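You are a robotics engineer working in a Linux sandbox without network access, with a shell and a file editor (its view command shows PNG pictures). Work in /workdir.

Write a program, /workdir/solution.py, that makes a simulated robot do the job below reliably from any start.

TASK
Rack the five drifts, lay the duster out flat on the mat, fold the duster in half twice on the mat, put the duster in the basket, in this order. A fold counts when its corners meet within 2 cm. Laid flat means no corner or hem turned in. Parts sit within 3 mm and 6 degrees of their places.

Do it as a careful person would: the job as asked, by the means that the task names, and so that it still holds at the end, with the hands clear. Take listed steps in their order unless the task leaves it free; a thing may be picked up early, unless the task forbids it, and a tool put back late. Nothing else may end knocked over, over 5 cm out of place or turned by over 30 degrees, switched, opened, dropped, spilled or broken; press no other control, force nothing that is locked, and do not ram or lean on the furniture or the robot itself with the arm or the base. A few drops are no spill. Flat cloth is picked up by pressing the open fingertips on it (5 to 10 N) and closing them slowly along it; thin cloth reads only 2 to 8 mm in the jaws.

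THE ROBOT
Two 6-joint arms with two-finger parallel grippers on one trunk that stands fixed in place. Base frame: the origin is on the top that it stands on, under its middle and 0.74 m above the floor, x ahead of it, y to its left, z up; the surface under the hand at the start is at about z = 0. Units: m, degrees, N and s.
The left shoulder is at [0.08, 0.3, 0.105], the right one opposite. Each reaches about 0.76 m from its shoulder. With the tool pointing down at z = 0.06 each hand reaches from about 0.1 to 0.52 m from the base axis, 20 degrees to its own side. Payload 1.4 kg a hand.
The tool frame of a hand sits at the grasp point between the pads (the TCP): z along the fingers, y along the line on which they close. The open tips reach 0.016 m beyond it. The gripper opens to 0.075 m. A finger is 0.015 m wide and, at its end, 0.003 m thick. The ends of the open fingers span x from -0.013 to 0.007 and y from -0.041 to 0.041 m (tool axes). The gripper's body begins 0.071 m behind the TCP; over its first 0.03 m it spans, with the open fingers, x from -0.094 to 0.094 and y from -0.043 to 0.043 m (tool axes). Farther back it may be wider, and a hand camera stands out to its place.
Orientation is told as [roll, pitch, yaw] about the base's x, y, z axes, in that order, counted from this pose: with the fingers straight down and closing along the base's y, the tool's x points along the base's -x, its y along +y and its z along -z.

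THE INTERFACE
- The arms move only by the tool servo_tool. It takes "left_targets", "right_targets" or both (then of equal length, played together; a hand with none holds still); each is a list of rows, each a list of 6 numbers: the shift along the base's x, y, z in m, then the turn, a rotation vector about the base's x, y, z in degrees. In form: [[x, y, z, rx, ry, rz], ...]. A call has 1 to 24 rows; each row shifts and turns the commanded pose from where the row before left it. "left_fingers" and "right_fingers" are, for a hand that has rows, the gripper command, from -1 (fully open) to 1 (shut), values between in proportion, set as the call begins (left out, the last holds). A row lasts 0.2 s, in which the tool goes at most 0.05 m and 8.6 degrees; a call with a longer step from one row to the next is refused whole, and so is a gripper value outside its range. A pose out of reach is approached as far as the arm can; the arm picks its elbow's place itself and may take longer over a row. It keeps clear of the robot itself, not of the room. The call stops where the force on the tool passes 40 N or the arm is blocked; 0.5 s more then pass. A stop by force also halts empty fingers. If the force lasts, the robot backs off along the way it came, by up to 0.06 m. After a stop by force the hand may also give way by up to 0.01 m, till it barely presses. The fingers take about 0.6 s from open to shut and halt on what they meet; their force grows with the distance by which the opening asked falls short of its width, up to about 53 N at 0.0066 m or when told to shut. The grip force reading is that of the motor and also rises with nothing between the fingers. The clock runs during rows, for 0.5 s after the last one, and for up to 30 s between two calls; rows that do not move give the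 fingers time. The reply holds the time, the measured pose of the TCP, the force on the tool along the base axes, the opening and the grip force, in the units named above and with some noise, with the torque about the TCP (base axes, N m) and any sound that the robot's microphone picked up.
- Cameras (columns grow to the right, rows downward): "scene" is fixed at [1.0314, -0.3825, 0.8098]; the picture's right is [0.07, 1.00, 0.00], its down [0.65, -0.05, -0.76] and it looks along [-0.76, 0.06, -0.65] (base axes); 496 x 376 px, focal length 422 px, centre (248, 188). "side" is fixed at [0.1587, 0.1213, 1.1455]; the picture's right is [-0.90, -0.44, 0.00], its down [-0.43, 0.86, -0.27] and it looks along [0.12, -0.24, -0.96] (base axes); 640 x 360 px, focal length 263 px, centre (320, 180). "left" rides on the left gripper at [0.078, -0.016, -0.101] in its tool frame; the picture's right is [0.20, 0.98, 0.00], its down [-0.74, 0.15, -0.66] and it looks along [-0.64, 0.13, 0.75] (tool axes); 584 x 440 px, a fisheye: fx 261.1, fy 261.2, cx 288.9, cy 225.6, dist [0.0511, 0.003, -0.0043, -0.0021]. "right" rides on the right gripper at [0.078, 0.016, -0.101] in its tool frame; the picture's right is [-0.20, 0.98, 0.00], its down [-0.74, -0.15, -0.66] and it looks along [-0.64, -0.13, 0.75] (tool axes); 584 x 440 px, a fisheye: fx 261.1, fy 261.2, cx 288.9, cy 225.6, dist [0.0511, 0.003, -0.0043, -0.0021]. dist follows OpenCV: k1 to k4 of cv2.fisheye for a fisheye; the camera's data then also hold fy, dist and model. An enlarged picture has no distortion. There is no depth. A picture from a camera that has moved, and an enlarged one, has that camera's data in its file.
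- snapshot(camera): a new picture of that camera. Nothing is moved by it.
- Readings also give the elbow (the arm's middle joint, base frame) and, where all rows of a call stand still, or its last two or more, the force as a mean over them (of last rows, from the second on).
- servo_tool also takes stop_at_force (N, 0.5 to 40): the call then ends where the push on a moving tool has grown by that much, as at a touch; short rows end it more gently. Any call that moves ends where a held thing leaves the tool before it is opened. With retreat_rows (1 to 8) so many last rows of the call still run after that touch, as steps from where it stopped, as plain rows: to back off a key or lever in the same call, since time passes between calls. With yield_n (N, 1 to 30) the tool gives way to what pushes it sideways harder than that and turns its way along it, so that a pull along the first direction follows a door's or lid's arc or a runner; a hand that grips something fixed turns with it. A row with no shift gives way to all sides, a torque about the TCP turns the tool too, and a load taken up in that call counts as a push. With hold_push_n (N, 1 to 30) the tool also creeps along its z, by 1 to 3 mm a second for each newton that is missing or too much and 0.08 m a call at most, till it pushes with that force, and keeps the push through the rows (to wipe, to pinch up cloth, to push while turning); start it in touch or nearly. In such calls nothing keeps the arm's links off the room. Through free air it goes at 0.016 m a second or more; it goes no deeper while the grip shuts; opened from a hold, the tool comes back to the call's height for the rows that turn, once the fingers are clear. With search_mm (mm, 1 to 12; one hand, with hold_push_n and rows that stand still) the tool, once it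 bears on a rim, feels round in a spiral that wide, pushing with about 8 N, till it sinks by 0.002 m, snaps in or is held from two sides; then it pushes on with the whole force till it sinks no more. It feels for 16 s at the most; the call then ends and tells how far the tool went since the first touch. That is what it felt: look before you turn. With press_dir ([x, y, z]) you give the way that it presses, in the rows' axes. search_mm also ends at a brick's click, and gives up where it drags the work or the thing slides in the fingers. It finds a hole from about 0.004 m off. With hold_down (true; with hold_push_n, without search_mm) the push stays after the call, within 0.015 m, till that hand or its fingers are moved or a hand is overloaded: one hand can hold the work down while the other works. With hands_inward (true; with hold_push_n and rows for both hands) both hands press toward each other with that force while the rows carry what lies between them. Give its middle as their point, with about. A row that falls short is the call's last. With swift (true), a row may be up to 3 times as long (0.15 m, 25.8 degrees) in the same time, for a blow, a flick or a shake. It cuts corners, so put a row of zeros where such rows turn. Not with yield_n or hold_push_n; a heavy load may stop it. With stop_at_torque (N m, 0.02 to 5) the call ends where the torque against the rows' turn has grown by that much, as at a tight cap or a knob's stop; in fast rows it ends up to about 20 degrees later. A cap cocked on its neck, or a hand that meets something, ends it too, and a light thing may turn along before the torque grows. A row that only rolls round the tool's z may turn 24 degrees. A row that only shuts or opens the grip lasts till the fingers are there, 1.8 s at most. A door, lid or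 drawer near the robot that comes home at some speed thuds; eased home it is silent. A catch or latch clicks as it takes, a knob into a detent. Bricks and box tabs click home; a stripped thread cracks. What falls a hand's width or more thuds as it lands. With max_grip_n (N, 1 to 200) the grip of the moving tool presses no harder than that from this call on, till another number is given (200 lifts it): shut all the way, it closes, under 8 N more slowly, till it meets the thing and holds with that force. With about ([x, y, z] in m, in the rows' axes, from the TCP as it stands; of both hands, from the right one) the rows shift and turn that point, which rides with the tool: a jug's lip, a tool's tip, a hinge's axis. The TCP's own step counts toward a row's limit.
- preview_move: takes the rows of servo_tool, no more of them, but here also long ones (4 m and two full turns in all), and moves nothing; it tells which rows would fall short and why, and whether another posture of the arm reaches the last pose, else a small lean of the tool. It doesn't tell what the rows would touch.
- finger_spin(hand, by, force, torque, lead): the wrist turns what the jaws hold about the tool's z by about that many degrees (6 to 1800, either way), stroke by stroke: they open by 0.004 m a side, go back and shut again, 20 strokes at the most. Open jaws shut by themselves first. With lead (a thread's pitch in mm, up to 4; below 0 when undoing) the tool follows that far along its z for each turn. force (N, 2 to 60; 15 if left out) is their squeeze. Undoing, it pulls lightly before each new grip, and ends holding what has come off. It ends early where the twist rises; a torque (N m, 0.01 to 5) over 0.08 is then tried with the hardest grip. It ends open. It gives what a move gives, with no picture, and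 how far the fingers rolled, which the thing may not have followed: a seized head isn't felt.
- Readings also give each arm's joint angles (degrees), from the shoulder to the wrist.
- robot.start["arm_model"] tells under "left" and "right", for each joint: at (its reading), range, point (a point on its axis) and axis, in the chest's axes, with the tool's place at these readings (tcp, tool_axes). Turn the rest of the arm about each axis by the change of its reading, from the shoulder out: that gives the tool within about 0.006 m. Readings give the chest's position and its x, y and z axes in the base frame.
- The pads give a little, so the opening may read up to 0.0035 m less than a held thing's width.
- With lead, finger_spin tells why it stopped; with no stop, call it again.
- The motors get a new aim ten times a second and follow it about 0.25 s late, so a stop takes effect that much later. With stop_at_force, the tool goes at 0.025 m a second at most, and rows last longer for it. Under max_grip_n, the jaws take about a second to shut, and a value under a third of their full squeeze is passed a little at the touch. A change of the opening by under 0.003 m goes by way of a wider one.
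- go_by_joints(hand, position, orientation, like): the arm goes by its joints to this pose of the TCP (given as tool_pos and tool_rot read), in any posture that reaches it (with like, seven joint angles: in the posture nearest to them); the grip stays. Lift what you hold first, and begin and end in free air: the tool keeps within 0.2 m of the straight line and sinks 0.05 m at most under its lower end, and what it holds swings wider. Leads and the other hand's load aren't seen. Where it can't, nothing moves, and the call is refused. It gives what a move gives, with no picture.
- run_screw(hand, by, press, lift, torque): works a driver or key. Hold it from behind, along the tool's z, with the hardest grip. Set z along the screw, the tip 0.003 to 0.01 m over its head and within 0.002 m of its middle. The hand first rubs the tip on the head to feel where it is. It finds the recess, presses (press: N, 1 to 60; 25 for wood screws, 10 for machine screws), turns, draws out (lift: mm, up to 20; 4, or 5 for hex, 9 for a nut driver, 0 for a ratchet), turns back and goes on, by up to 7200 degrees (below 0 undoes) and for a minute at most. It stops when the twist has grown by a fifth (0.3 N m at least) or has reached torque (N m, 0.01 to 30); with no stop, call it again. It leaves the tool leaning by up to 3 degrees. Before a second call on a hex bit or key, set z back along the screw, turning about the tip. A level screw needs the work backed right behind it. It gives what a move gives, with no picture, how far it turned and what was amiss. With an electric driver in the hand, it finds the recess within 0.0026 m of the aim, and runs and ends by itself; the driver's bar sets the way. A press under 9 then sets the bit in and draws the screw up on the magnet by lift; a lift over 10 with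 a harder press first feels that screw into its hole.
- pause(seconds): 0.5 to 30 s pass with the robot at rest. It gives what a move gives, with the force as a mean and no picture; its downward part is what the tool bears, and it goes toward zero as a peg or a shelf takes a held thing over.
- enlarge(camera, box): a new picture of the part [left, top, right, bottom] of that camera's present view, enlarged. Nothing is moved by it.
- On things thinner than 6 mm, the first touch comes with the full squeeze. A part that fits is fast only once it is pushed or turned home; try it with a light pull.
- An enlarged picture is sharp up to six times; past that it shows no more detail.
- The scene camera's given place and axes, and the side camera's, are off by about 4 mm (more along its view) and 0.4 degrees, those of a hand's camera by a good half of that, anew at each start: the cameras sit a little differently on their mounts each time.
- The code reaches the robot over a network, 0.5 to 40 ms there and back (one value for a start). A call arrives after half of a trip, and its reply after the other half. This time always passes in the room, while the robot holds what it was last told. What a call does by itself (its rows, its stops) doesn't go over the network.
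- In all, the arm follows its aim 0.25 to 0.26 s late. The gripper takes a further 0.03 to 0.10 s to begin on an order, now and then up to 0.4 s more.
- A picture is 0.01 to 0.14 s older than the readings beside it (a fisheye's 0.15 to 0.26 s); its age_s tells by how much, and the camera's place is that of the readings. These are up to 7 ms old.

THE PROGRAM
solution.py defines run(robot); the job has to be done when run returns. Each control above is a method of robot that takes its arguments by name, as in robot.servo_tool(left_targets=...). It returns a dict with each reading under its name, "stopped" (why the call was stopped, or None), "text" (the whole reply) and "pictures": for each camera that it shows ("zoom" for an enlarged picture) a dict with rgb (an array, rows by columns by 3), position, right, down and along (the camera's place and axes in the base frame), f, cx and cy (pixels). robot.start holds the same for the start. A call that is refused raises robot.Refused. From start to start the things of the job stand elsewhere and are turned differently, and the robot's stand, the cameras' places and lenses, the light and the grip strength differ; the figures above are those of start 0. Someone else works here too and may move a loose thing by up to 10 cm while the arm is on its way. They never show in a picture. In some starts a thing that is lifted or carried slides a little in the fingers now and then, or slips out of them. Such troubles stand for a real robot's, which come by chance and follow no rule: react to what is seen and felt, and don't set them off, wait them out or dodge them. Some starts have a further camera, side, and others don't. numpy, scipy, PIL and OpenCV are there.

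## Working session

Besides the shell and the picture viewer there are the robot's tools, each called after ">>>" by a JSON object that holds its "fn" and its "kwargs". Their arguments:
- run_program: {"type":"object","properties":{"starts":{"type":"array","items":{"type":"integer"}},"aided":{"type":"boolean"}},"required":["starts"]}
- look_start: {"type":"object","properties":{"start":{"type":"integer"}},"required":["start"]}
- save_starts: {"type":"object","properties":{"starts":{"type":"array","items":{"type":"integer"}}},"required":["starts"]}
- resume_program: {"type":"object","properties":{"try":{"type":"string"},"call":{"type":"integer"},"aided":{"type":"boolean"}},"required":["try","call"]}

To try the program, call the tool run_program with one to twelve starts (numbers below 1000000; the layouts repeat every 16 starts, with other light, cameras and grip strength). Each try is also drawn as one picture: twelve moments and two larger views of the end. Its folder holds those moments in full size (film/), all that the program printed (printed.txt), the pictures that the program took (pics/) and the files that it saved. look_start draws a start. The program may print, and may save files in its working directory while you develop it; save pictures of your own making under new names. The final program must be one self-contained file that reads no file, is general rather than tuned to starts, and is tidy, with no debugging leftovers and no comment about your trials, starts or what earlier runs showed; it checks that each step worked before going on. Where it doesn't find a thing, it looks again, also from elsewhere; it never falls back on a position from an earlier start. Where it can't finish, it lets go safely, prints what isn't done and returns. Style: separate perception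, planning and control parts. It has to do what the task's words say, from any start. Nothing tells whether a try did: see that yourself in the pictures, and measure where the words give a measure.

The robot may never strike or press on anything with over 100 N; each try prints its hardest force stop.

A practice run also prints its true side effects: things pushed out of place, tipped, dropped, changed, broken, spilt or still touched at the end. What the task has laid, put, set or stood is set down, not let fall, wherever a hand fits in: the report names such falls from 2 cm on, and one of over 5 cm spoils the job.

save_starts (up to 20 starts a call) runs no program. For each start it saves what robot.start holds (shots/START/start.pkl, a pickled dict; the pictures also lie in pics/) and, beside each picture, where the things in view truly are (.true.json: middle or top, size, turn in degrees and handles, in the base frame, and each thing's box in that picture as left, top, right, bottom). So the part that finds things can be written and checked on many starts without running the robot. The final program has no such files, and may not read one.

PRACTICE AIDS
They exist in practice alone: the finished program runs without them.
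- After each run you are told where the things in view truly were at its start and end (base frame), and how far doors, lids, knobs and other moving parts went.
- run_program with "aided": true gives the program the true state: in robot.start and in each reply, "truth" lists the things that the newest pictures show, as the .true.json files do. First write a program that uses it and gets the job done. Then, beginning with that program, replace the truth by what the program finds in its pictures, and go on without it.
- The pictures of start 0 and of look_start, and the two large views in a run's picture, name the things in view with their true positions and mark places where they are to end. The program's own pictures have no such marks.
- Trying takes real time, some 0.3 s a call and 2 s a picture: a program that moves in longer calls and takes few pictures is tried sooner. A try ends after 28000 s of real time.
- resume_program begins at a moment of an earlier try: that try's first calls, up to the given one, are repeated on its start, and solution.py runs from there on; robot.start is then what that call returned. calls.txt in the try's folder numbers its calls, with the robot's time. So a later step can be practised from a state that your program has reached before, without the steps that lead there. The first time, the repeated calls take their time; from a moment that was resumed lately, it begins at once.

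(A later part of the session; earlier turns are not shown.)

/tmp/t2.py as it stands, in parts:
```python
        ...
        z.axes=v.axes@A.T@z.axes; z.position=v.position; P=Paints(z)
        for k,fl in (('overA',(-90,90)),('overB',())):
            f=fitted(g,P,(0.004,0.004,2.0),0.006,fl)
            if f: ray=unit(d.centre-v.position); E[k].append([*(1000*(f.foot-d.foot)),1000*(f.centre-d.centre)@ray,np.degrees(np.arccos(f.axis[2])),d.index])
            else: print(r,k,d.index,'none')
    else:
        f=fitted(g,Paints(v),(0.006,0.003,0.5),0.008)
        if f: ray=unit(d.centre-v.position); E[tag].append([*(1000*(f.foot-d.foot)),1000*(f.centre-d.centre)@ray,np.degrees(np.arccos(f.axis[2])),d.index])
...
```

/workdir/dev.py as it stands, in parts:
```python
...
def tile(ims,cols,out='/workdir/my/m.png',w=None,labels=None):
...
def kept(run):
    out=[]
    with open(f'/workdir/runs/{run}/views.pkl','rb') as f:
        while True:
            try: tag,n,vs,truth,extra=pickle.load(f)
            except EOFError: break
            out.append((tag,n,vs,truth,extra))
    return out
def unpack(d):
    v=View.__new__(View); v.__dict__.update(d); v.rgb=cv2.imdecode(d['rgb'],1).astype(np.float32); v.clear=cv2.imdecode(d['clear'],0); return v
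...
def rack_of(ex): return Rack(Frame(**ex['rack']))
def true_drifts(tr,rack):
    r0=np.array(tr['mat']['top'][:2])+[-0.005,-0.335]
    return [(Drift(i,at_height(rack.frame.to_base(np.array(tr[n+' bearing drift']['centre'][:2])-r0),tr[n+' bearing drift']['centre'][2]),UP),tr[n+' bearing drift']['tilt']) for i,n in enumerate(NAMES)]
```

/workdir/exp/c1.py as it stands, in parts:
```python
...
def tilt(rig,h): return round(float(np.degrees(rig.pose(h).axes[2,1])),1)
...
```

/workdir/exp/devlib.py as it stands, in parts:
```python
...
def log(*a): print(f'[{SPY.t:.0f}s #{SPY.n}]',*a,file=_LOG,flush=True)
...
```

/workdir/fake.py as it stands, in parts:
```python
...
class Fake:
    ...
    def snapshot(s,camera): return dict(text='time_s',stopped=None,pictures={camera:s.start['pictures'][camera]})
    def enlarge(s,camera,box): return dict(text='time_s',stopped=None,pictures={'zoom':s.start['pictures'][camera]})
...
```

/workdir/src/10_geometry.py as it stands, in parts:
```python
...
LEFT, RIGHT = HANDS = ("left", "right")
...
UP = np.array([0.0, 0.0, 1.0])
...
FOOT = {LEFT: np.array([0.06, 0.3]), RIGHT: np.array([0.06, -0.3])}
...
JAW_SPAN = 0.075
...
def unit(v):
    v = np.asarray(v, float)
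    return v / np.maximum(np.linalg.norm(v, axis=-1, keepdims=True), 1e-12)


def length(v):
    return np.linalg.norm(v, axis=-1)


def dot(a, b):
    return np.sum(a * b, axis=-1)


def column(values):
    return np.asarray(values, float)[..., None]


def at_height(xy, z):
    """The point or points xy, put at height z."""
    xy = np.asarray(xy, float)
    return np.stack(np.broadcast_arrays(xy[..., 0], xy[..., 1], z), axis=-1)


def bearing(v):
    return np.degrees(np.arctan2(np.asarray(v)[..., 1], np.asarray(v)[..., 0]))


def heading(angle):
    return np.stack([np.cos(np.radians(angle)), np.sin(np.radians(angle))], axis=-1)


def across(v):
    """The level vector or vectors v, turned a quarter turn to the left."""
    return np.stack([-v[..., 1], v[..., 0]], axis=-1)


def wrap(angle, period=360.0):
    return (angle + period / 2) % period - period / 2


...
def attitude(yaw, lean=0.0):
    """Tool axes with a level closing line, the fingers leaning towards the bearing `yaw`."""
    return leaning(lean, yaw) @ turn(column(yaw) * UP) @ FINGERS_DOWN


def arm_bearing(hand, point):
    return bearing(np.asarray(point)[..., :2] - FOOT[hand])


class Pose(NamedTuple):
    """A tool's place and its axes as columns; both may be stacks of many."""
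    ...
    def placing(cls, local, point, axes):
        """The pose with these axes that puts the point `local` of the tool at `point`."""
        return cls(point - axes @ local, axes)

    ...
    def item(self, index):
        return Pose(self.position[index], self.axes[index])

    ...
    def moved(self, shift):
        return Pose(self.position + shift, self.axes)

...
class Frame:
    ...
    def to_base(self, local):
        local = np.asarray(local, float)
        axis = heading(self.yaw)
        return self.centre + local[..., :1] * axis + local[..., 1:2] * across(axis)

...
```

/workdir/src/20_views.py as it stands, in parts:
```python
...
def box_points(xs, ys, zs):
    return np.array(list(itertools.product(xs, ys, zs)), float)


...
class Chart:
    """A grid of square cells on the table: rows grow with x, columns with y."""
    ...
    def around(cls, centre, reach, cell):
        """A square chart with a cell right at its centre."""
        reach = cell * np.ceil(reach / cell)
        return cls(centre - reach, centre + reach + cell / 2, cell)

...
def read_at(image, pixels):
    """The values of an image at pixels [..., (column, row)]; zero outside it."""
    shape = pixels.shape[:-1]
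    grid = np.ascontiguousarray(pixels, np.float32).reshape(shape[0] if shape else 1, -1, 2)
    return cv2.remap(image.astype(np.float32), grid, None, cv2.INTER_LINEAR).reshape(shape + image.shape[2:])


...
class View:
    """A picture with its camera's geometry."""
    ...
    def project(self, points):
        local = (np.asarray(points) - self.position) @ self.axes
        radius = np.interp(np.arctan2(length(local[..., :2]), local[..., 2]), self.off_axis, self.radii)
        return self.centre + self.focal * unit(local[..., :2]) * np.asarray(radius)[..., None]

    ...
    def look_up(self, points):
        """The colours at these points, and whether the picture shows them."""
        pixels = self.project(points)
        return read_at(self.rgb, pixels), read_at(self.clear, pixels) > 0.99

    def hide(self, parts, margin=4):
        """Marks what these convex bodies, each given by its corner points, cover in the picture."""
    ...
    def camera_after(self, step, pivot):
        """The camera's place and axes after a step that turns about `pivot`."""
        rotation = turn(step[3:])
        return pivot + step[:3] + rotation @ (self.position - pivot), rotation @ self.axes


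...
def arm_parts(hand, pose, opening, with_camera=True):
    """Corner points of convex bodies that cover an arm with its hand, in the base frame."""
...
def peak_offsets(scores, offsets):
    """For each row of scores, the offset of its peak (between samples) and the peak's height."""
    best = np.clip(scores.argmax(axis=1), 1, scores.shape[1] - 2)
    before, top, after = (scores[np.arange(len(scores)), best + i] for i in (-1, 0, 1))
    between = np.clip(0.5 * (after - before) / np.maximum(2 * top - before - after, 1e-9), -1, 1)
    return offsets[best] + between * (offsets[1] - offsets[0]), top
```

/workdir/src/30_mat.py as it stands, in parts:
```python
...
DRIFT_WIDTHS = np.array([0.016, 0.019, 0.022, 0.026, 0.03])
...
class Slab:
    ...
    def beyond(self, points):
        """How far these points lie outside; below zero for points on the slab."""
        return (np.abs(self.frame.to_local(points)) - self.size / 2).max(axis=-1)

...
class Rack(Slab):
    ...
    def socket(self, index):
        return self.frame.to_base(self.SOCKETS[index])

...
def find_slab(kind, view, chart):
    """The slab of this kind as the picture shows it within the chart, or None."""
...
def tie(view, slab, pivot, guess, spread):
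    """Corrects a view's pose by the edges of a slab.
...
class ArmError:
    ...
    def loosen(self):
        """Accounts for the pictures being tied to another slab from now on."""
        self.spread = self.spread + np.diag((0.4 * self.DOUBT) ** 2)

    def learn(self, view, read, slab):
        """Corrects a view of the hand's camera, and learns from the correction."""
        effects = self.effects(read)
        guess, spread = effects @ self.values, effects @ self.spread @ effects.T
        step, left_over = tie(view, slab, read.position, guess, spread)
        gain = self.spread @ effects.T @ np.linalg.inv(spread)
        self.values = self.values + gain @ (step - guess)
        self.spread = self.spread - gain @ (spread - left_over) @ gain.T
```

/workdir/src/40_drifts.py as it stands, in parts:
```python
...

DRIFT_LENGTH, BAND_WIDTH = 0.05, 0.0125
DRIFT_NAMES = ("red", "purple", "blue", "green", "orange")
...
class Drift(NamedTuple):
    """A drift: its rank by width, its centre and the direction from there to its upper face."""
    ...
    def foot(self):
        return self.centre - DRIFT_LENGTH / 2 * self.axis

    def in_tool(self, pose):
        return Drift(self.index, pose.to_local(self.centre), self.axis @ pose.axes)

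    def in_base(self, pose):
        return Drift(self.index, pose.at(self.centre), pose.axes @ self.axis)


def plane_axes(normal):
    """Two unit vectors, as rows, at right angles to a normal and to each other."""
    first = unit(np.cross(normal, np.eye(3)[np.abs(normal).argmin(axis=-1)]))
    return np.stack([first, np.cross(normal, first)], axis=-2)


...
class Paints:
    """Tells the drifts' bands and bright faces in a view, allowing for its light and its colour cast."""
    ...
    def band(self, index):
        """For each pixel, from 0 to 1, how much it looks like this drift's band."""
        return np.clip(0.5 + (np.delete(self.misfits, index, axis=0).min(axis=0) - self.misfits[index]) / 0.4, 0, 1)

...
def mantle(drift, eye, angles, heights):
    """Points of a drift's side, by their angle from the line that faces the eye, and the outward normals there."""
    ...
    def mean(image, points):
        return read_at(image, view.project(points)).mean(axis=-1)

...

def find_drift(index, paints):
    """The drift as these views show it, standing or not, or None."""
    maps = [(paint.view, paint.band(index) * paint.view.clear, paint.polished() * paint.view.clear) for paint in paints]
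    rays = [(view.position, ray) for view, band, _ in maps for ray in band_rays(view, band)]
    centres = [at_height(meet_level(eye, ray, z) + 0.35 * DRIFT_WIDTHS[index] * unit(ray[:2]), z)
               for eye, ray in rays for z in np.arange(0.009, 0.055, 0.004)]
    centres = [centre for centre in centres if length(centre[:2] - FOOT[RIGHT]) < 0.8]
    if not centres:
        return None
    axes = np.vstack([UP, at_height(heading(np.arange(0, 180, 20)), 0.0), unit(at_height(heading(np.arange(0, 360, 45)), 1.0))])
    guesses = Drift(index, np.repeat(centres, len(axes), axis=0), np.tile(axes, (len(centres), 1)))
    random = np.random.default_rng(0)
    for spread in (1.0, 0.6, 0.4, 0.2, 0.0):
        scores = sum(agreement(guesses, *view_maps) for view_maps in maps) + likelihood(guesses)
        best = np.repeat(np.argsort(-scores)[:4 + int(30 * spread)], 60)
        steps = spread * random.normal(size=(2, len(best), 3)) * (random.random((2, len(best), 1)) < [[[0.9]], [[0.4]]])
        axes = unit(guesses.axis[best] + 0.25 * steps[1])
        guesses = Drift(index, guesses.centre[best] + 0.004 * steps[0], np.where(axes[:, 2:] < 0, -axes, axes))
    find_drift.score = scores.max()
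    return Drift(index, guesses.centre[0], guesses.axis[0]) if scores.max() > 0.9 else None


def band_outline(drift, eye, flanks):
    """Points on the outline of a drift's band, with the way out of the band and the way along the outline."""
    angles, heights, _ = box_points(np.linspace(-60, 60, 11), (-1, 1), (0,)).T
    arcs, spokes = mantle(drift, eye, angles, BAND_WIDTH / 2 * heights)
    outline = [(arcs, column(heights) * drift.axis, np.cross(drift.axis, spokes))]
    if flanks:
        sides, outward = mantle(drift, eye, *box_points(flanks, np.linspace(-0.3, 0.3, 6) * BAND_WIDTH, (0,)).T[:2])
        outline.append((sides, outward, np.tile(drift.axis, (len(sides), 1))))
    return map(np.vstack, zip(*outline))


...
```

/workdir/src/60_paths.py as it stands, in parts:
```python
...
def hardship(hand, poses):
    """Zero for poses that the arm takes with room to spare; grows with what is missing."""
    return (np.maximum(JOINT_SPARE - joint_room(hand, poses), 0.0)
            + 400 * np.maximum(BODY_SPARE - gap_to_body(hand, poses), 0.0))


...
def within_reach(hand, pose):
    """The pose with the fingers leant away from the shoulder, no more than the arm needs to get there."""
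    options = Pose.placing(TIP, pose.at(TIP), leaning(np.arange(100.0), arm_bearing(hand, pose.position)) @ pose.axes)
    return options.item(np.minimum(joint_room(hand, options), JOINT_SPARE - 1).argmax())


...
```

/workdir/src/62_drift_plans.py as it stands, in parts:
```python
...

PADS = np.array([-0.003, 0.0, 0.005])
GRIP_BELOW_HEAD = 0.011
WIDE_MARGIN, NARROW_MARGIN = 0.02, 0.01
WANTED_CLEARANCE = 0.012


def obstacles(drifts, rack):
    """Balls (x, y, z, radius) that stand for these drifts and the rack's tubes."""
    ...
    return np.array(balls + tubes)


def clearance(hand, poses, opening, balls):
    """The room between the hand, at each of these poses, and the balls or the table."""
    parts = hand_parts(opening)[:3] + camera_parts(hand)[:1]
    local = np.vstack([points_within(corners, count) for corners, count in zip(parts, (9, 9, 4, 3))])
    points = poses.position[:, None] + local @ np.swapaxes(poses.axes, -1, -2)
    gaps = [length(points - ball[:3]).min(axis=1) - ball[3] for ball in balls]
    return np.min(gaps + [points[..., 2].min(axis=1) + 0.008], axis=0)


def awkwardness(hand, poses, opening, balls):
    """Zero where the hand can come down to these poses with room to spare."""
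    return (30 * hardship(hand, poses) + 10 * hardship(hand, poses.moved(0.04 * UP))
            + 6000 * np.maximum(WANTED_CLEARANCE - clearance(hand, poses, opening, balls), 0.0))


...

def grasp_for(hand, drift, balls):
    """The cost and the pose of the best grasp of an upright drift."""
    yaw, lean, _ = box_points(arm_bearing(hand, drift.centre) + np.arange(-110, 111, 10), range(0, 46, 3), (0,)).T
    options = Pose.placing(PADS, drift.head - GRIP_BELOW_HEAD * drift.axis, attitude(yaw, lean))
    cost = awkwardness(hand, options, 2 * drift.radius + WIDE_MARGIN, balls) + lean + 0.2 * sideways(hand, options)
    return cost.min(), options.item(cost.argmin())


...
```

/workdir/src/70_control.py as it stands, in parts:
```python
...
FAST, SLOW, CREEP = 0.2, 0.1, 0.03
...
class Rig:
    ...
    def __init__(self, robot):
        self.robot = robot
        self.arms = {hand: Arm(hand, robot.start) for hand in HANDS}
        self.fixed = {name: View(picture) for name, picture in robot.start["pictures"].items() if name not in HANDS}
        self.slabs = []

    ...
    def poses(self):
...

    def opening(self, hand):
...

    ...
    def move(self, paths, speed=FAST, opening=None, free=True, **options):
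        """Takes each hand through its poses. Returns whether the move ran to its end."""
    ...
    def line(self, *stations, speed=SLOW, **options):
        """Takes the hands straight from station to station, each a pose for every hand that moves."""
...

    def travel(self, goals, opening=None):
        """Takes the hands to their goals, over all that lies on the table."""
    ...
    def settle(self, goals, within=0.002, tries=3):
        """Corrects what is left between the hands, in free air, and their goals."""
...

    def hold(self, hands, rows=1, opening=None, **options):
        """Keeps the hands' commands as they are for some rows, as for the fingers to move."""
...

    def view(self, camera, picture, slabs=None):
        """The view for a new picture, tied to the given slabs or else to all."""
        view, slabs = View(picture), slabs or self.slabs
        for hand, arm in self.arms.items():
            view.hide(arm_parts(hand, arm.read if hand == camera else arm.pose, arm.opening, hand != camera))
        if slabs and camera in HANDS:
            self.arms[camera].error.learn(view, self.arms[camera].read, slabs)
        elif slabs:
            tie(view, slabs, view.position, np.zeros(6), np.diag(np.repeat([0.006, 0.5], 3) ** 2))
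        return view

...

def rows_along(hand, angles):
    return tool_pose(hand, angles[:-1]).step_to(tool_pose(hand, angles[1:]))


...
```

View /workdir/my/m.png

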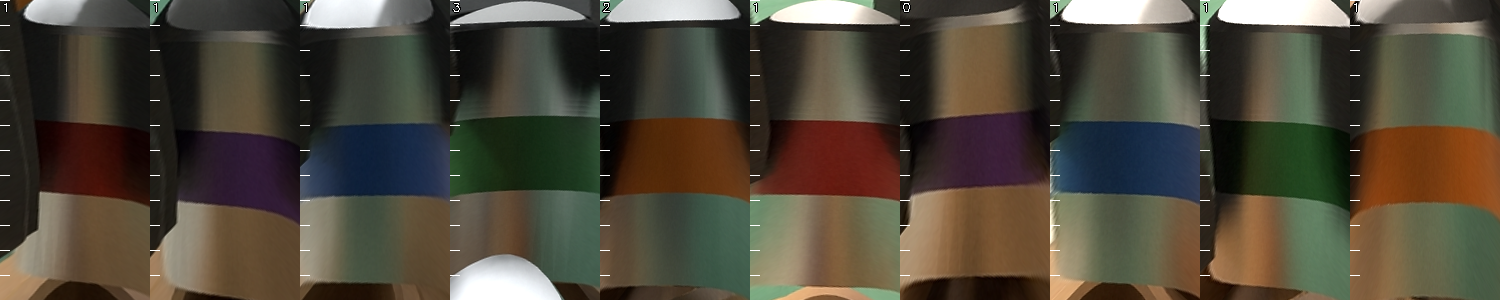

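```bash
cd /workdir; sed -i 's/BAND_WIDTH = 0.05, 0.0125/BAND_WIDTH = 0.05, 0.015/' src/40_drifts.py; python3 - < /tmp/t2.py 2>&1 | cut -c1-150 | tail -22
```

```text
runs/017_start40 overA 2 none
runs/017_start40 done 2 none
runs/017_start40 hover 4 none
runs/017_start40 done 4 none
runs/017_start40 hover 0 none
runs/017_start40 done 3 none
runs/017_start41 hover 0 none
runs/017_start41 overA 2 none
runs/017_start41 done 2 none
runs/017_start41 hover 1 none
runs/017_start41 done 1 none
runs/017_start41 done 3 none
runs/017_start45 hover 2 none
runs/017_start45 overA 2 none
runs/017_start45 overB 2 none
runs/017_start45 done 2 none
runs/017_start45 hover 0 none
runs/017_start45 hover 3 none
hover 26 mean [ 2.3 -5.6 -7.4  9.4  0.7  2.1] sd [2.5 4.3 5.2 6.5 0.3 1.3] range by size [10.1, 19.7, 4.8, 5.1, 14.3]
done 17 mean [ 0.5 -2.1 -2.4  3.   0.7  1.2] sd [0.9 2.4 2.7 3.6 0.5 1.5] range by size [1.6, 4.6, nan, 6.7, 2.7]
overA 41 mean [ 0.2 -4.2 -6.8  8.8  4.3  2. ] sd [ 1.9  5.3  8.  10.6  4.   1.5] range by size [12.6, 8.8, 19.5, 5.5, 2.8]
overB 47 mean [-0.4  0.5  0.4 -1.   2.1  2. ] sd [1.  1.8 2.2 3.  1.2 1.4] range by size [-1.0, -0.9, -1.3, 0.7, -2.4]
```

```bash
cd /workdir; cat > /tmp/t4.py <<E
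from dev import *
ims=[];lab=[]
for r in ('runs/017_start41','runs/017_start45'):
  for tag,n,vs,tr,ex in kept(r[5:]):
    if tag not in('hover','done'): continue
    rack=rack_of(ex); v=unpack(vs[0]); d,tl=true_drifts(tr,rack)[ex['i']]
    tie(v,rack,v.position,np.zeros(6),np.diag(np.repeat([0.004,0.9],3)**2)); P=Paints(v)
    c=v.project(d.centre).astype(int); sl=np.s_[c[1]-35:c[1]+35,c[0]-35:c[0]+35]
    a=cv2.resize(v.rgb[sl],None,fx=4,fy=4,interpolation=cv2.INTER_CUBIC)
    for p in (v.project(next(band_outline(d,v.position,(-90,90))))-c+35.5)*4: cv2.circle(a,tuple(p.astype(int).tolist()),1,(255,255,0),-1)
    b=cv2.resize(P.band(d.index)[sl]*255,None,fx=4,fy=4,interpolation=0)
    ims.append(np.vstack([a,np.dstack([b]*3)[70:200]])); lab.append(tag)
tile(ims,10,w=160,labels=lab)
E
python3 - < /tmp/t4.py
```

```text
(no output)
```

View /workdir/my/m.png

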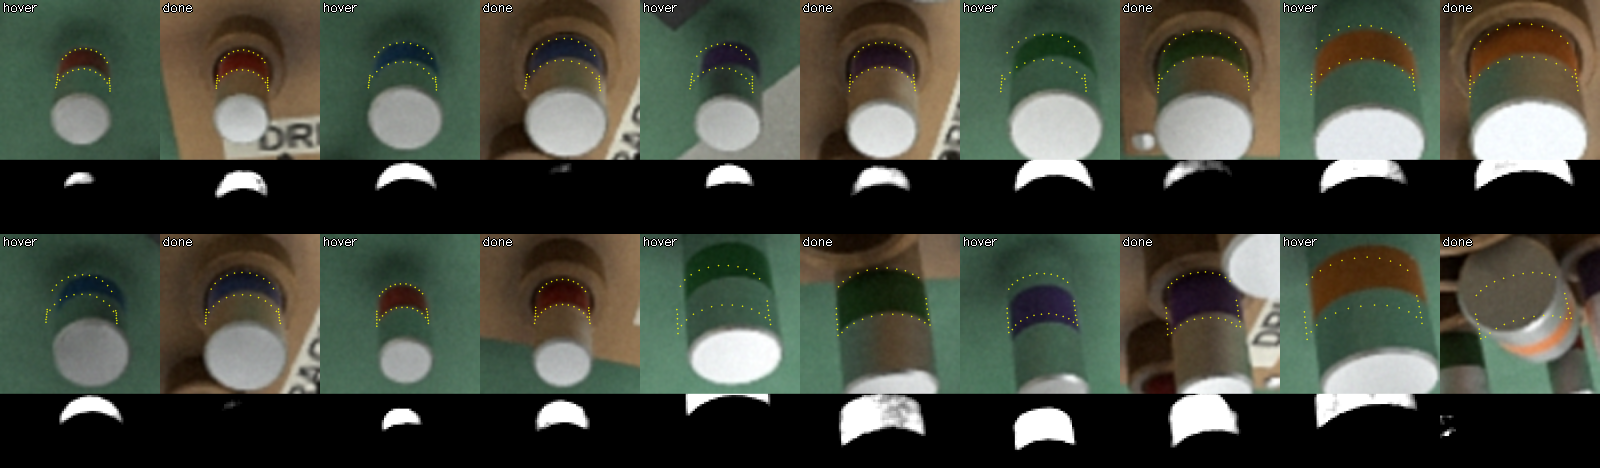

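```bash
cd /workdir; python3 - <<'E'
s=open('src/40_drifts.py').read()
s=s[:s.index('def band_outline')]
s+='''ARC_POINTS, FACE_POINTS = 22, 16
CHAMFER = 0.001


def drift_outline(drift, eye):
    """Points on the two arcs of a drift's band and round its face, with the ways out of and along each edge."""
    angles, heights, _ = box_points(np.linspace(-55, 55, ARC_POINTS // 2), (-1, 1), (0,)).T
    arcs, normals = mantle(drift, eye, angles, BAND_WIDTH / 2 * heights)
    rim, spokes = mantle(drift, eye, np.linspace(60, 300, FACE_POINTS), np.full(FACE_POINTS, DRIFT_LENGTH / 2))
    return (np.vstack([arcs, rim - CHAMFER * spokes]), np.vstack([column(heights) * drift.axis, spokes]),
            np.cross(drift.axis, np.vstack([normals, spokes])))


def outline_marks(drift, paints, search):
    """For each point of the outline: the normal of the plane through the eye and the edge seen there, and if one is."""
    view = paints.view
    points, outward, along = drift_outline(drift, view.position)
    step = max(0.0002, 0.4 * length(drift.centre - view.position) / view.focal[0])
    offsets = np.arange(-search - 6 * step, search + 6 * step, step)
    sideways = unit(np.cross(points - view.position, along))
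    sideways *= column(np.sign(dot(sideways, outward)))
    pixels = view.project(points[:, None] + column(offsets) * sideways[:, None])
    rgb = read_at(view.rgb, pixels)
    likeness = np.vstack([-read_at(paints.misfits[drift.index], pixels[:ARC_POINTS]),
                          np.log(rgb[ARC_POINTS:].min(axis=-1) / paints.light + 0.01) - 0.3])
    inner, outer = np.roll(likeness, 6, axis=1), np.roll(likeness, -6, axis=1)
    fits = (inner - outer > 0.15) & (inner > -0.55) & (read_at(view.clear, pixels) > 0.99)
    fits[:, :6] = fits[:, -6:] = False
    offset, strength = peak_offsets(fits * length(ndimage.gaussian_filter1d(rgb, 1.5, axis=1, order=1)), offsets)
    return unit(np.cross(points + column(offset) * sideways - view.position, along)), strength > 1.0


def fitted(drift, paints, doubt, search):
    """The drift fitted to its outline in one view, or None where the view does not show it within `search`.

    `doubt` tells how far off the given drift may be: across its axis, along it, and in tilt.
    """
    eye, plane = paints.view.position, plane_axes(drift.axis)
    blur = max(0.0003, 0.7 * length(drift.centre - eye) / paints.view.focal[0])

    def changed(x):
        return Drift(drift.index, drift.centre + doubt[0] * x[:2] @ plane + doubt[1] * x[2] * drift.axis,
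                     unit(drift.axis + np.radians(doubt[2]) * x[3:] @ plane))

    def misfit(x):
        gaps = dot(drift_outline(changed(x), eye)[0] - eye, normals)[seen] / blur
        return np.append(gaps / (1 + (gaps / scale) ** 2) ** 0.4, x)

    x = np.zeros(5)
    for reach, scale in ((search, 3.0), (0.003, 2.0), (0.0012, 1.0)):
        normals, seen = outline_marks(changed(x), paints, reach)
        x = least_squares(misfit, x).x
    fitted.n = np.sum(np.abs(misfit(x)[:-5]) < 1)
    return changed(x) if fitted.n > 0.3 * len(seen) else None
'''
open('src/40_drifts.py','w').write(s)
s=open('/tmp/t2.py').read()
s=s.replace("(('overA',(-90,90)),('overB',()))","(('overA',2),('overB',5))").replace("(0.004,0.004,2.0),0.006,fl)","(0.004,0.004,fl),0.006)").replace("(0.006,0.003,0.5),0.008","(0.008,0.003,0.5),0.009").replace("d.index])\n","d.index,fitted.n])\n")
open('/tmp/t2.py','w').write(s)
E
python3 - < /tmp/t2.py 2>&1 | cut -c1-170 | tail -22
```

```text
runs/017_start36 hover 4 none
hover 49 mean [ 0.5  0.7  0.2 -0.4  0.3  2.  34.8] sd [1.2 1.6 2.4 2.  0.1 1.4 2.6] range by size [0.4, -0.8, -1.8, 0.2, -0.2]
done 36 mean [-0.4  2.1  2.5 -3.4  0.2  1.9 32.5] sd [1.1 1.6 1.7 2.2 0.1 1.5 5.1] range by size [-4.9, -3.4, -1.1, -1.1, -5.4]
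overA 49 mean [-0.5  1.6  1.  -2.2  1.5  2.  27.1] sd [1.  1.4 2.  2.4 0.9 1.4 6.7] range by size [-1.9, -1.3, -2.7, -2.1, -3.1]
overB 49 mean [-0.7  1.6  1.4 -2.7  2.1  2.  27. ] sd [1.  1.3 2.1 2.4 1.2 1.4 6.6] range by size [-2.7, -1.6, -3.0, -2.6, -3.3]
```

```bash
cd /workdir; for c in 0.0008 0.0006; do (echo "import dev; dev.CHAMFER=$c"; cat /tmp/t2.py) | python3 - 2>&1 | cut -c1-170 | tail -4; done
```

```text
hover 49 mean [ 0.7  0.3 -0.5  0.4  0.3  2.  35.5] sd [1.3 1.7 2.4 2.1 0.1 1.4 1.9] range by size [1.0, 0.2, -0.9, 1.2, 0.4]
done 36 mean [-0.2  1.7  1.7 -2.4  0.2  1.9 32.5] sd [1.  1.5 1.7 2.2 0.1 1.5 4.7] range by size [-3.5, -2.4, -0.6, 0.1, -4.7]
overA 49 mean [-0.5  1.5  0.9 -2.   1.5  2.  26.8] sd [1.  1.4 1.9 2.3 0.8 1.4 6.1] range by size [-1.5, -1.4, -3.4, -1.1, -2.7]
overB 49 mean [-0.7  1.6  1.5 -2.7  2.1  2.  26.5] sd [1.  1.3 2.4 2.6 1.2 1.4 6.2] range by size [-2.1, -2.3, -4.7, -1.5, -3.1]
hover 49 mean [ 0.9 -0.2 -1.3  1.3  0.3  2.  36. ] sd [1.3 1.7 2.3 2.1 0.1 1.4 1.4] range by size [2.1, 1.1, 0.2, 1.9, 1.3]
done 36 mean [-0.1  1.   0.8 -1.3  0.2  1.9 32.1] sd [0.9 1.5 1.7 2.2 0.1 1.5 4.3] range by size [-2.7, -1.3, 0.7, 1.5, -3.4]
overA 49 mean [-0.4  1.5  1.1 -2.2  1.6  2.  26.5] sd [1.  1.4 2.3 2.6 0.8 1.4 5.7] range by size [-1.7, -1.1, -4.3, -1.6, -2.3]
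overB 49 mean [-0.5  1.5  1.4 -2.6  1.9  2.  26.3] sd [1.  1.3 2.2 2.3 1.1 1.4 5.7] range by size [-2.8, -1.5, -4.2, -2.0, -2.5]
```

```bash
cd /workdir; python3 - <<'E'
s=open('src/40_drifts.py').read()
s=s.replace("DRIFT_LENGTH, BAND_WIDTH = 0.05, 0.015\n","DRIFT_LENGTH, BAND_WIDTH, CHAMFER = 0.05, 0.0152, 0.0007\nARC_POINTS, FACE_POINTS = 22, 16\n").replace("ARC_POINTS, FACE_POINTS = 22, 16\nCHAMFER = 0.001\n\n\n","")
s=s.replace('''    fitted.n = np.sum(np.abs(misfit(x)[:-5]) < 1)
    return changed(x) if fitted.n > 0.3 * len(seen) else None''','''    return changed(x) if np.sum(np.abs(misfit(x)[:-5]) < 1) > 0.3 * len(seen) else None''')
s=s.replace('''    find_drift.score = scores.max()
    return Drift(index, guesses.centre[0], guesses.axis[0]) if scores.max() > 0.9 else None''','''    return scores.max(), at_rest(Drift(index, guesses.centre[0], guesses.axis[0]))''')
s=s.replace('''    if not centres:
        return None''','''    if not centres:
        return 0.0, None''').replace('"""The drift as these views show it, standing or not, or None."""','"""How much these views support the best guess at a drift, standing or not, and that guess."""')
s=s.replace('''def find_drift(''','''def at_rest(drift):
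    """The drift set exactly on its foot or its side, if it nearly stands or lies on the table."""
    if drift.axis[2] > 0.97 and drift.centre[2] < DRIFT_LENGTH / 2 + 0.004:
        return Drift(drift.index, at_height(drift.centre, DRIFT_LENGTH / 2), UP)
    if drift.axis[2] < 0.25 and drift.centre[2] < drift.radius + 0.004:
        return Drift(drift.index, at_height(drift.centre, drift.radius), unit(at_height(drift.axis, 0.0)))
    return drift


def find_drift(''')
s=s.replace('''    def in_tool(''','''    def end_for_end(self):
        return self._replace(axis=-self.axis)

    def in_tool(''')
s=s.replace('''    return unit(np.cross(points + column(offset) * sideways - view.position, along)), strength > 1.0''','''    strength[ARC_POINTS:] *= unit(view.position - drift.head) @ drift.axis > 0.2
    return unit(np.cross(points + column(offset) * sideways - view.position, along)), strength > 1.0''')
open('src/40_drifts.py','w').write(s)

s=open('src/62_drift_plans.py').read()
s=s[:s.index('def grasp_for')].replace("PADS = np.array([-0.003, 0.0, 0.005])\n","").replace("+ 0.008], axis=0)","+ np.where(local[:, 2] > 0, 0.011, 0.004)).min(axis=1)], axis=0)").replace("[points[..., 2].min(axis=1) +","[(points[..., 2] +")
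s=s.replace('''    return (30 * hardship(hand, poses) + 10 * hardship(hand, poses.moved(0.04 * UP))
            + 6000 * np.maximum(WANTED_CLEARANCE - clearance(hand, poses, opening, balls), 0.0))''','''    cost = 30 * hardship(hand, poses) + 10 * hardship(hand, poses.moved(0.04 * UP))
    easy = cost < cost.min() + 400
    lacking = 1000 * np.maximum(WANTED_CLEARANCE - clearance(hand, poses.item(easy), opening, balls), 0.0)
    cost[easy] += 3 * lacking + lacking ** 2
    return np.where(easy, cost, np.inf)''')
s=s.replace("WANTED_CLEARANCE = 0.012\n","WANTED_CLEARANCE = 0.012\nSLANTS_TO_RACK, SLANT_TO_STAND = (-8, 38), 60\n")
s+='''def slant(held):
    """The lean of the fingers when the drift that they hold, given in tool axes, is upright."""
    return np.degrees(np.arctan2(-held.axis[0], -held.axis[2]))


def bringing(start, end):
    """The shortest turn that takes one direction to another."""
    return Rotation.align_vectors([end], [start])[0].as_matrix()


def grasp_for(hand, drift, balls):
    """The best grasp of a drift: its cost, its pose, and the drift with its head at the end that is held."""
    pads = np.array([-0.003, 0.0, np.interp(drift.centre[2], (0.008, 0.018), (0.012, 0.005))])
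    slants = range(0, 46, 3) if drift.axis[2] > 0.99 else (-90, -72, -55, -40, -20, 0, 15, 30, 42, 55, 72, 90)
    yaw, lean, _ = box_points(range(0, 360, 10), slants, (0,)).T
    further_moves = ((lean < SLANTS_TO_RACK[0]) | (lean > SLANTS_TO_RACK[1])) + 2.0 * (np.abs(lean) > SLANT_TO_STAND)
    grasps = []
    for way in [drift] if drift.axis[2] > 0.5 else [drift, drift.end_for_end()]:
        axes = bringing(UP, way.axis) @ attitude(yaw + bearing(way.axis), lean)
        below_head = np.where(np.abs(lean) > SLANT_TO_STAND, DRIFT_LENGTH * (0.5 - 0.3 * way.axis[2]), GRIP_BELOW_HEAD)
        options = Pose.placing(pads, way.head - column(below_head) * way.axis, axes)
        cost = (awkwardness(hand, options, 2 * drift.radius + WIDE_MARGIN, balls) + 0.2 * sideways(hand, options)
                + np.abs(lean) + 60 * further_moves)
        grasps.append((cost.min(), options.item(cost.argmin()), way))
    return min(grasps, key=lambda grasp: grasp[0])


def best_of(hand, options, held, balls):
    cost = awkwardness(hand, options, 2 * held.radius + NARROW_MARGIN, balls) + 0.2 * sideways(hand, options)
    return options.item(cost.argmin())


def standing_pose(hand, held, foot, balls):
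    """The best pose that stands a drift, given in tool axes, with its foot at this point."""
    axes = attitude(np.arange(0, 360, 5), np.full(72, np.clip(slant(held), -49, 49)))
    return best_of(hand, Pose.placing(held.foot, foot, axes), held, balls)


def plumbed(pose, held, foot):
    """The pose nearest to this one that has the held drift exactly upright, with its foot at this point."""
    return Pose.placing(held.foot, foot, bringing(pose.axes @ held.axis, UP) @ pose.axes)


def regrasp_pose(hand, held, rack, balls):
    """A pose that leaves a drift beside the rack for a better grasp: upright, or else lying across the arm."""
    spots = rack.frame.to_base(box_points(np.arange(-0.04, 0.17, 0.02), np.arange(-0.2, 0.07, 0.02), (0,)))
    room = np.minimum((length(spots[:, None] - balls[:, :2]) - balls[:, 3]).min(axis=1), rack.beyond(spots) + 0.01)
    spot = spots[np.argmax(5 * np.minimum(room, 0.06) - length(spots - FOOT[hand]))]
    if abs(slant(held)) <= SLANT_TO_STAND:
        return standing_pose(hand, held, at_height(spot, 0.0), balls)
    axes = attitude(arm_bearing(hand, spot) + np.array([-100, 100]), np.full(2, wrap(slant(held) - 90, 180)))
    return best_of(hand, Pose.placing(held.centre, at_height(spot, held.radius), axes), held, balls)


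def overlooking(hand, towards):
    """A pose from which the hand's camera overlooks the table at this bearing from the arm's foot."""
    return within_reach(hand, Pose(at_height(FOOT[hand] + 0.33 * heading(towards), 0.2), attitude(towards, 20.0)))
'''
open('src/62_drift_plans.py','w').write(s)

s=open('src/70_control.py').read()
a=s.index('    def view(self'); b=s.index('def rows_along')
s=s[:a]+'''    def tie_to(self, slab):
        """Has all further pictures tied to this slab, or to none."""
        self.slab = slab
        for arm in self.arms.values():
            arm.error.loosen()

    def view(self, camera, picture):
        view = View(picture)
        for hand, arm in self.arms.items():
            view.hide(arm_parts(hand, arm.read if hand == camera else arm.pose, arm.opening, hand != camera))
        if camera in HANDS:
            self.arms[camera].error.learn(view, self.arms[camera].read, self.slab)
        elif self.slab:
            tie(view, self.slab, view.position, np.zeros(6), np.diag(np.repeat([0.008, 1.1], 3) ** 2))
        return view

    def look(self, hand):
        return self.view(hand, self.robot.snapshot(camera=hand)["pictures"][hand])

    def look_closer(self, camera, point, radius):
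        """An enlarged view of what lies within `radius` of a point."""
        whole = self.look(camera) if camera in HANDS else self.fixed[camera]
        size = np.array(whole.clear.shape[::-1])
        pixels = whole.project(point + at_height(radius * heading(np.arange(0, 360, 30)), 0.0))
        half = min((np.ptp(pixels, axis=0) / size).max(), 1.0) * size / 2
        middle = np.clip((pixels.min(axis=0) + pixels.max(axis=0)) / 2, half, size - half)
        box = np.append(middle - half, middle + half).round().astype(int).tolist()
        return self.view(camera, self.robot.enlarge(camera=camera, box=box)["pictures"]["zoom"])


'''+s[b:]
s=s.replace("self.slabs = []","self.slab = None")
open('src/70_control.py','w').write(s)
s=open('src/30_mat.py').read()
s=s.replace('''        step, left_over = tie(''','''        if slab is None:
            view.position, view.axes = view.camera_after(guess, read.position)
            return
        step, left_over = tie(''')
open('src/30_mat.py','w').write(s)
E
cat > src/80_racking.py <<'E'


# ======================================================================================
# The job: racking the drifts
# ======================================================================================


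class Mishap(Exception):
    """A step did not work as planned; the job lets go, looks again and goes on."""


class GiveUp(Exception):
    """The job cannot be finished."""


def need(result, trouble):
    if result is None or not np.any(result is True or result):
        raise Mishap(trouble)
    return result


def search_for(rig, kind, middle, reach, bearings):
    """Finds a slab within `reach` of a place, moving the right arm to look from elsewhere; ties the rig to it."""
    rig.tie_to(None)
    chart = Chart.around(middle, reach, np.clip(kind.size.max() / 80, 0.003, 0.005))
    for towards in bearings:
        rig.travel({RIGHT: overlooking(RIGHT, towards)}, opening=JAW_SPAN)
        for camera in [*rig.fixed, RIGHT]:
            view = rig.look(camera) if camera in HANDS else rig.look_closer(camera, at_height(middle, 0.0), reach)
            slab = find_slab(kind, view, chart)
            if slab:
                rig.tie_to(slab)
                return slab
    raise GiveUp(f"the {kind.__name__.lower()} was not found")


class Racking:
    """Puts each drift in the tube of its width, with the right hand."""

    def __init__(self, rig, rack):
        self.rig, self.rack = rig, rack
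        self.drifts = {}
        self.held = None

    def run(self):
        failures = np.zeros(len(DRIFT_WIDTHS))
        for _ in range(24):
            self.survey()
            if self.rack.filled.all():
                return
            grasps = [grasp_for(RIGHT, self.drifts[i], self.balls(i)) for i in np.flatnonzero(~self.rack.filled)]
            _, grasp, drift = min(grasps, key=lambda grasp: grasp[0] + 40 * failures[grasp[2].index])
            try:
                self.pick_up(drift, grasp)
                if SLANTS_TO_RACK[0] - 3 < slant(self.held) < SLANTS_TO_RACK[1] + 3:
                    self.insert()
            except Mishap as mishap:
                print(f"The {DRIFT_NAMES[drift.index]} drift: {mishap}.")
                failures[drift.index] += 1
            self.put_aside()
        raise GiveUp("not all the drifts would go in")

    def seated(self, index):
        return Drift(index, at_height(self.rack.socket(index), self.rack.top + DRIFT_LENGTH / 2), UP)

    def balls(self, index):
        return obstacles([drift for i, drift in self.drifts.items() if i != index], self.rack)

    def survey(self):
        """Finds all the drifts, looking from more sides for as long as one of them is in doubt."""
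        rig, rack, paints, support = self.rig, self.rack, [], {}
        middle = at_height(rack.frame.to_base([0.07, 0.0]), 0.02)
        for aside, reach in ((-20, 0.22), (20, 0.22), (0, 0.3), (45, 0.35), (-40, 0.35)):
            rig.travel({RIGHT: overlooking(RIGHT, arm_bearing(RIGHT, rack.frame.centre) + aside)}, opening=JAW_SPAN)
            paints += map(Paints, [rig.look(RIGHT), *(rig.look_closer(camera, middle, reach) for camera in rig.fixed)])
            for index in [i for i in range(len(DRIFT_WIDTHS)) if support.get(i, 0) < 1.5]:
                rack.filled[index] = is_there(self.seated(index), paints)
                support[index], self.drifts[index] = (np.inf, self.seated(index)) if rack.filled[index] else find_drift(index, paints)
            if min(support.values()) >= 1.5:
                return
        if min(support.values()) < 0.7:
            raise GiveUp(f"the {DRIFT_NAMES[min(support, key=support.get)]} drift was not found")

    def holding(self):
        return self.held is not None and abs(self.rig.opening(RIGHT) - 2 * self.held.radius + 0.001) < 0.004

    def between_fingers(self, drift, doubt):
        """Where a drift that is near its expected place between the fingers is, in tool axes, or None."""
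        view = self.rig.look_closer(RIGHT, drift.centre, 0.05)
        view.clear[:] = 1
        seen = fitted(drift, Paints(view), doubt, 0.006)
        return seen and seen.in_tool(self.rig.pose(RIGHT))

    def pick_up(self, drift, grasp):
        rig, width = self.rig, 2 * drift.radius
        need(rig.travel({RIGHT: within_reach(RIGHT, grasp.moved(0.045 * UP))}, opening=width + 0.035), "the way was blocked")
        doubt = (0.008, 0.003, 0.5) if drift.axis[2] == 1 else (0.005, 0.008, 6.0)
        seen = need(fitted(drift, Paints(rig.look(RIGHT)), doubt, 0.01), "it is not where it was")
        if drift.axis[2] < 0.5:
            _, grasp, seen = grasp_for(RIGHT, at_rest(seen), self.balls(drift.index))
        else:
            grasp = grasp.moved(seen.centre - drift.centre)
        near = {RIGHT: within_reach(RIGHT, grasp.moved(0.028 * UP))}
        rig.line(near, opening=width + WIDE_MARGIN)
        rig.settle(near, within=0.003, tries=2)
        need(rig.line({RIGHT: grasp}, speed=2 * CREEP if drift.axis[2] > 0.9 else CREEP, free=False), "the hand met something")
        rig.hold([RIGHT], opening=0.0)
        self.held = clamped(seen.in_tool(rig.pose(RIGHT)))
        need(self.holding(), "the fingers missed it")
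        self.held = self.between_fingers(self.held.in_base(rig.pose(RIGHT)), (0.002, 0.001, 1.0)) or self.held

    def insert(self):
        """Lowers the held drift into its tube; where it meets the lip, lifts it and aims anew."""
        rig, rack = self.rig, self.rack
        floor = at_height(rack.socket(self.held.index), rack.top)
        seat, depth = standing_pose(RIGHT, self.held, floor, self.balls(self.held.index)), rack.LIP - rack.top
        need(rig.travel({RIGHT: seat.moved((depth + 0.022) * UP)}) and self.holding(), "it did not get to the rack")
        forward = unit(at_height(across(seat.axes[:, 1]), 0.0))
        for allowance in (0.0, 0.0, 0.0025, -0.0025):
            self.held = self.between_fingers(self.held.in_base(rig.pose(RIGHT)), (0.0012, 0.003, 2.0)) or self.held
            seat = plumbed(seat, self.held, floor + allowance * forward)
            rig.move({RIGHT: [seat.moved((depth + 0.011) * UP)]}, CREEP)
            rig.look(RIGHT)
            rig.settle({RIGHT: seat.moved((depth + 0.005) * UP)}, within=0.0015)
            rig.line({RIGHT: seat}, speed=CREEP, free=False)
            need(self.holding(), "it slipped out of the fingers")
            if self.held.in_base(rig.pose(RIGHT)).foot[2] < rack.LIP - 0.007:
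                return self.let_go()
            rig.line({RIGHT: seat.moved((depth + 0.018) * UP)}, free=False)
        raise Mishap("it would not go into its tube")

    def put_aside(self):
        """Sets down a drift that is still held, and leaves the hand open and clear."""
        if self.holding():
            pose = regrasp_pose(RIGHT, self.held, self.rack, self.balls(self.held.index))
            self.rig.travel({RIGHT: pose.moved(0.03 * UP)})
            self.rig.look(RIGHT)
            self.rig.line({RIGHT: pose.moved(-0.003 * UP)}, speed=CREEP, free=False)
        if self.held:
            self.let_go()

    def let_go(self):
        self.rig.hold([RIGHT], opening=min(max(2 * self.held.radius, self.rig.opening(RIGHT)) + 0.014, JAW_SPAN))
        self.rig.line({RIGHT: self.rig.pose(RIGHT).moved(0.04 * UP)}, free=False)
        self.held = None
E
cat >> src/40_drifts.py <<'E'


def is_there(drift, paints):
    """Whether the views that show the drift's place show the drift there, by two to one or more."""
    votes = []
    for paint in paints:
        if paint.view.look_up(drift_outline(drift, paint.view.position)[0])[1].mean() > 0.7:
            seen = fitted(drift, paint, (0.0007, 0.004, 1.0), 0.004)
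            votes.append(seen is not None and length(seen.head - drift.head) < 0.0035)
    return 2 * sum(votes) >= max(len(votes), 1)
E
sed -i 's/    """Whether the views that show the drift.s place show the drift there, by two to one or more."""/    """Whether half or more of the views that show its place show the drift there."""/' src/40_drifts.py
sed -i 's/    if result is None or not np.any(result is True or result):/    if not result:/' src/80_racking.py
cat > /tmp/t5.py <<E
from dev import *
for r in sorted(glob.glob('runs/017_*')):
  for tag,n,vs,tr,ex in kept(r[5:]):
    if tag!='survey': continue
    rack=rack_of(ex); vs=[unpack(v) for v in vs]; T=true_drifts(tr,rack); S=[Drift(i,at_height(rack.socket(i),0.0328),UP) for i in range(5)]
    rack.filled=np.array([length(d.centre-s.centre)<0.003 for (d,t),s in zip(T,S)])
    for v in vs: tie(v,rack,v.position,np.zeros(6),np.diag(np.repeat([0.008,1.1],3)**2))
    P=[Paints(v) for v in vs]; out=[]
    for s,f in zip(S,rack.filled):
        o=''
        for p in P:
            if p.view.look_up(drift_outline(s,p.view.position)[0])[1].mean()<=0.7: o+='.'; continue
            g=fitted(s,p,(0.0007,0.004,1.0),0.004); o+='x' if g is None else str(min(9,int(1000*length(g.head-s.head))))
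        out.append(('Y' if f else 'n')+':'+o)
    print(r[-2:],n,*out)
E
python3 - < /tmp/t5.py
```

```text
32 8 n:xx.x n:xx.x n:xx.x n:xx.x n:x9..
32 119 Y:01.2 n:x9.x n:xx.x Y:01.3 Y:11..
33 8 n:x.xx n:xxxx n:xxxx n:xxxx n:xxx.
33 122 Y:3030 Y:2020 Y:1011 n:xxxx Y:112.
34 8 n:xxxx n:xxxx n:xxxx n:xxxx n:x9x.
34 128 Y:1011 n:xxxx n:xxxx n:xxxx Y:0102
35 8 n:xxxx n:xxxx n:xxxx n:xxxx n:xxx.
35 120 Y:0100 Y:0001 n:x7x7 n:xxxx n:xxx.
36 8 n:1x.x n:xx.x n:xx.x n:xx.x n:8x..
36 111 n:xx.x Y:00.0 Y:00.1 Y:00.0 Y:00..
37 8 n:xxxx n:xxxx n:xxxx n:xxxx n:xxx.
37 117 Y:2120 Y:1010 Y:0001 Y:1010 Y:101.
38 8 n:xxxx n:xx.x n:x..x n:xx.. n:x...
38 118 Y:0000 Y:1..1 n:3..x n:x... Y:1...
40 8 n:xx.x n:xx.x n:xx.x n:xx.x n:49..
40 123 n:xx.7 n:xx.x Y:11.1 Y:01.2 Y:12..
41 8 n:xxxx n:xxxx n:xxxx n:xxxx n:0x0.
41 114 Y:0101 Y:0000 Y:0001 Y:0102 Y:010.
45 8 n:xxxx n:xxxx n:xxxx n:xxxx n:xxx.
45 113 Y:1010 Y:0001 Y:0002 n:xxxx n:xxx.
```

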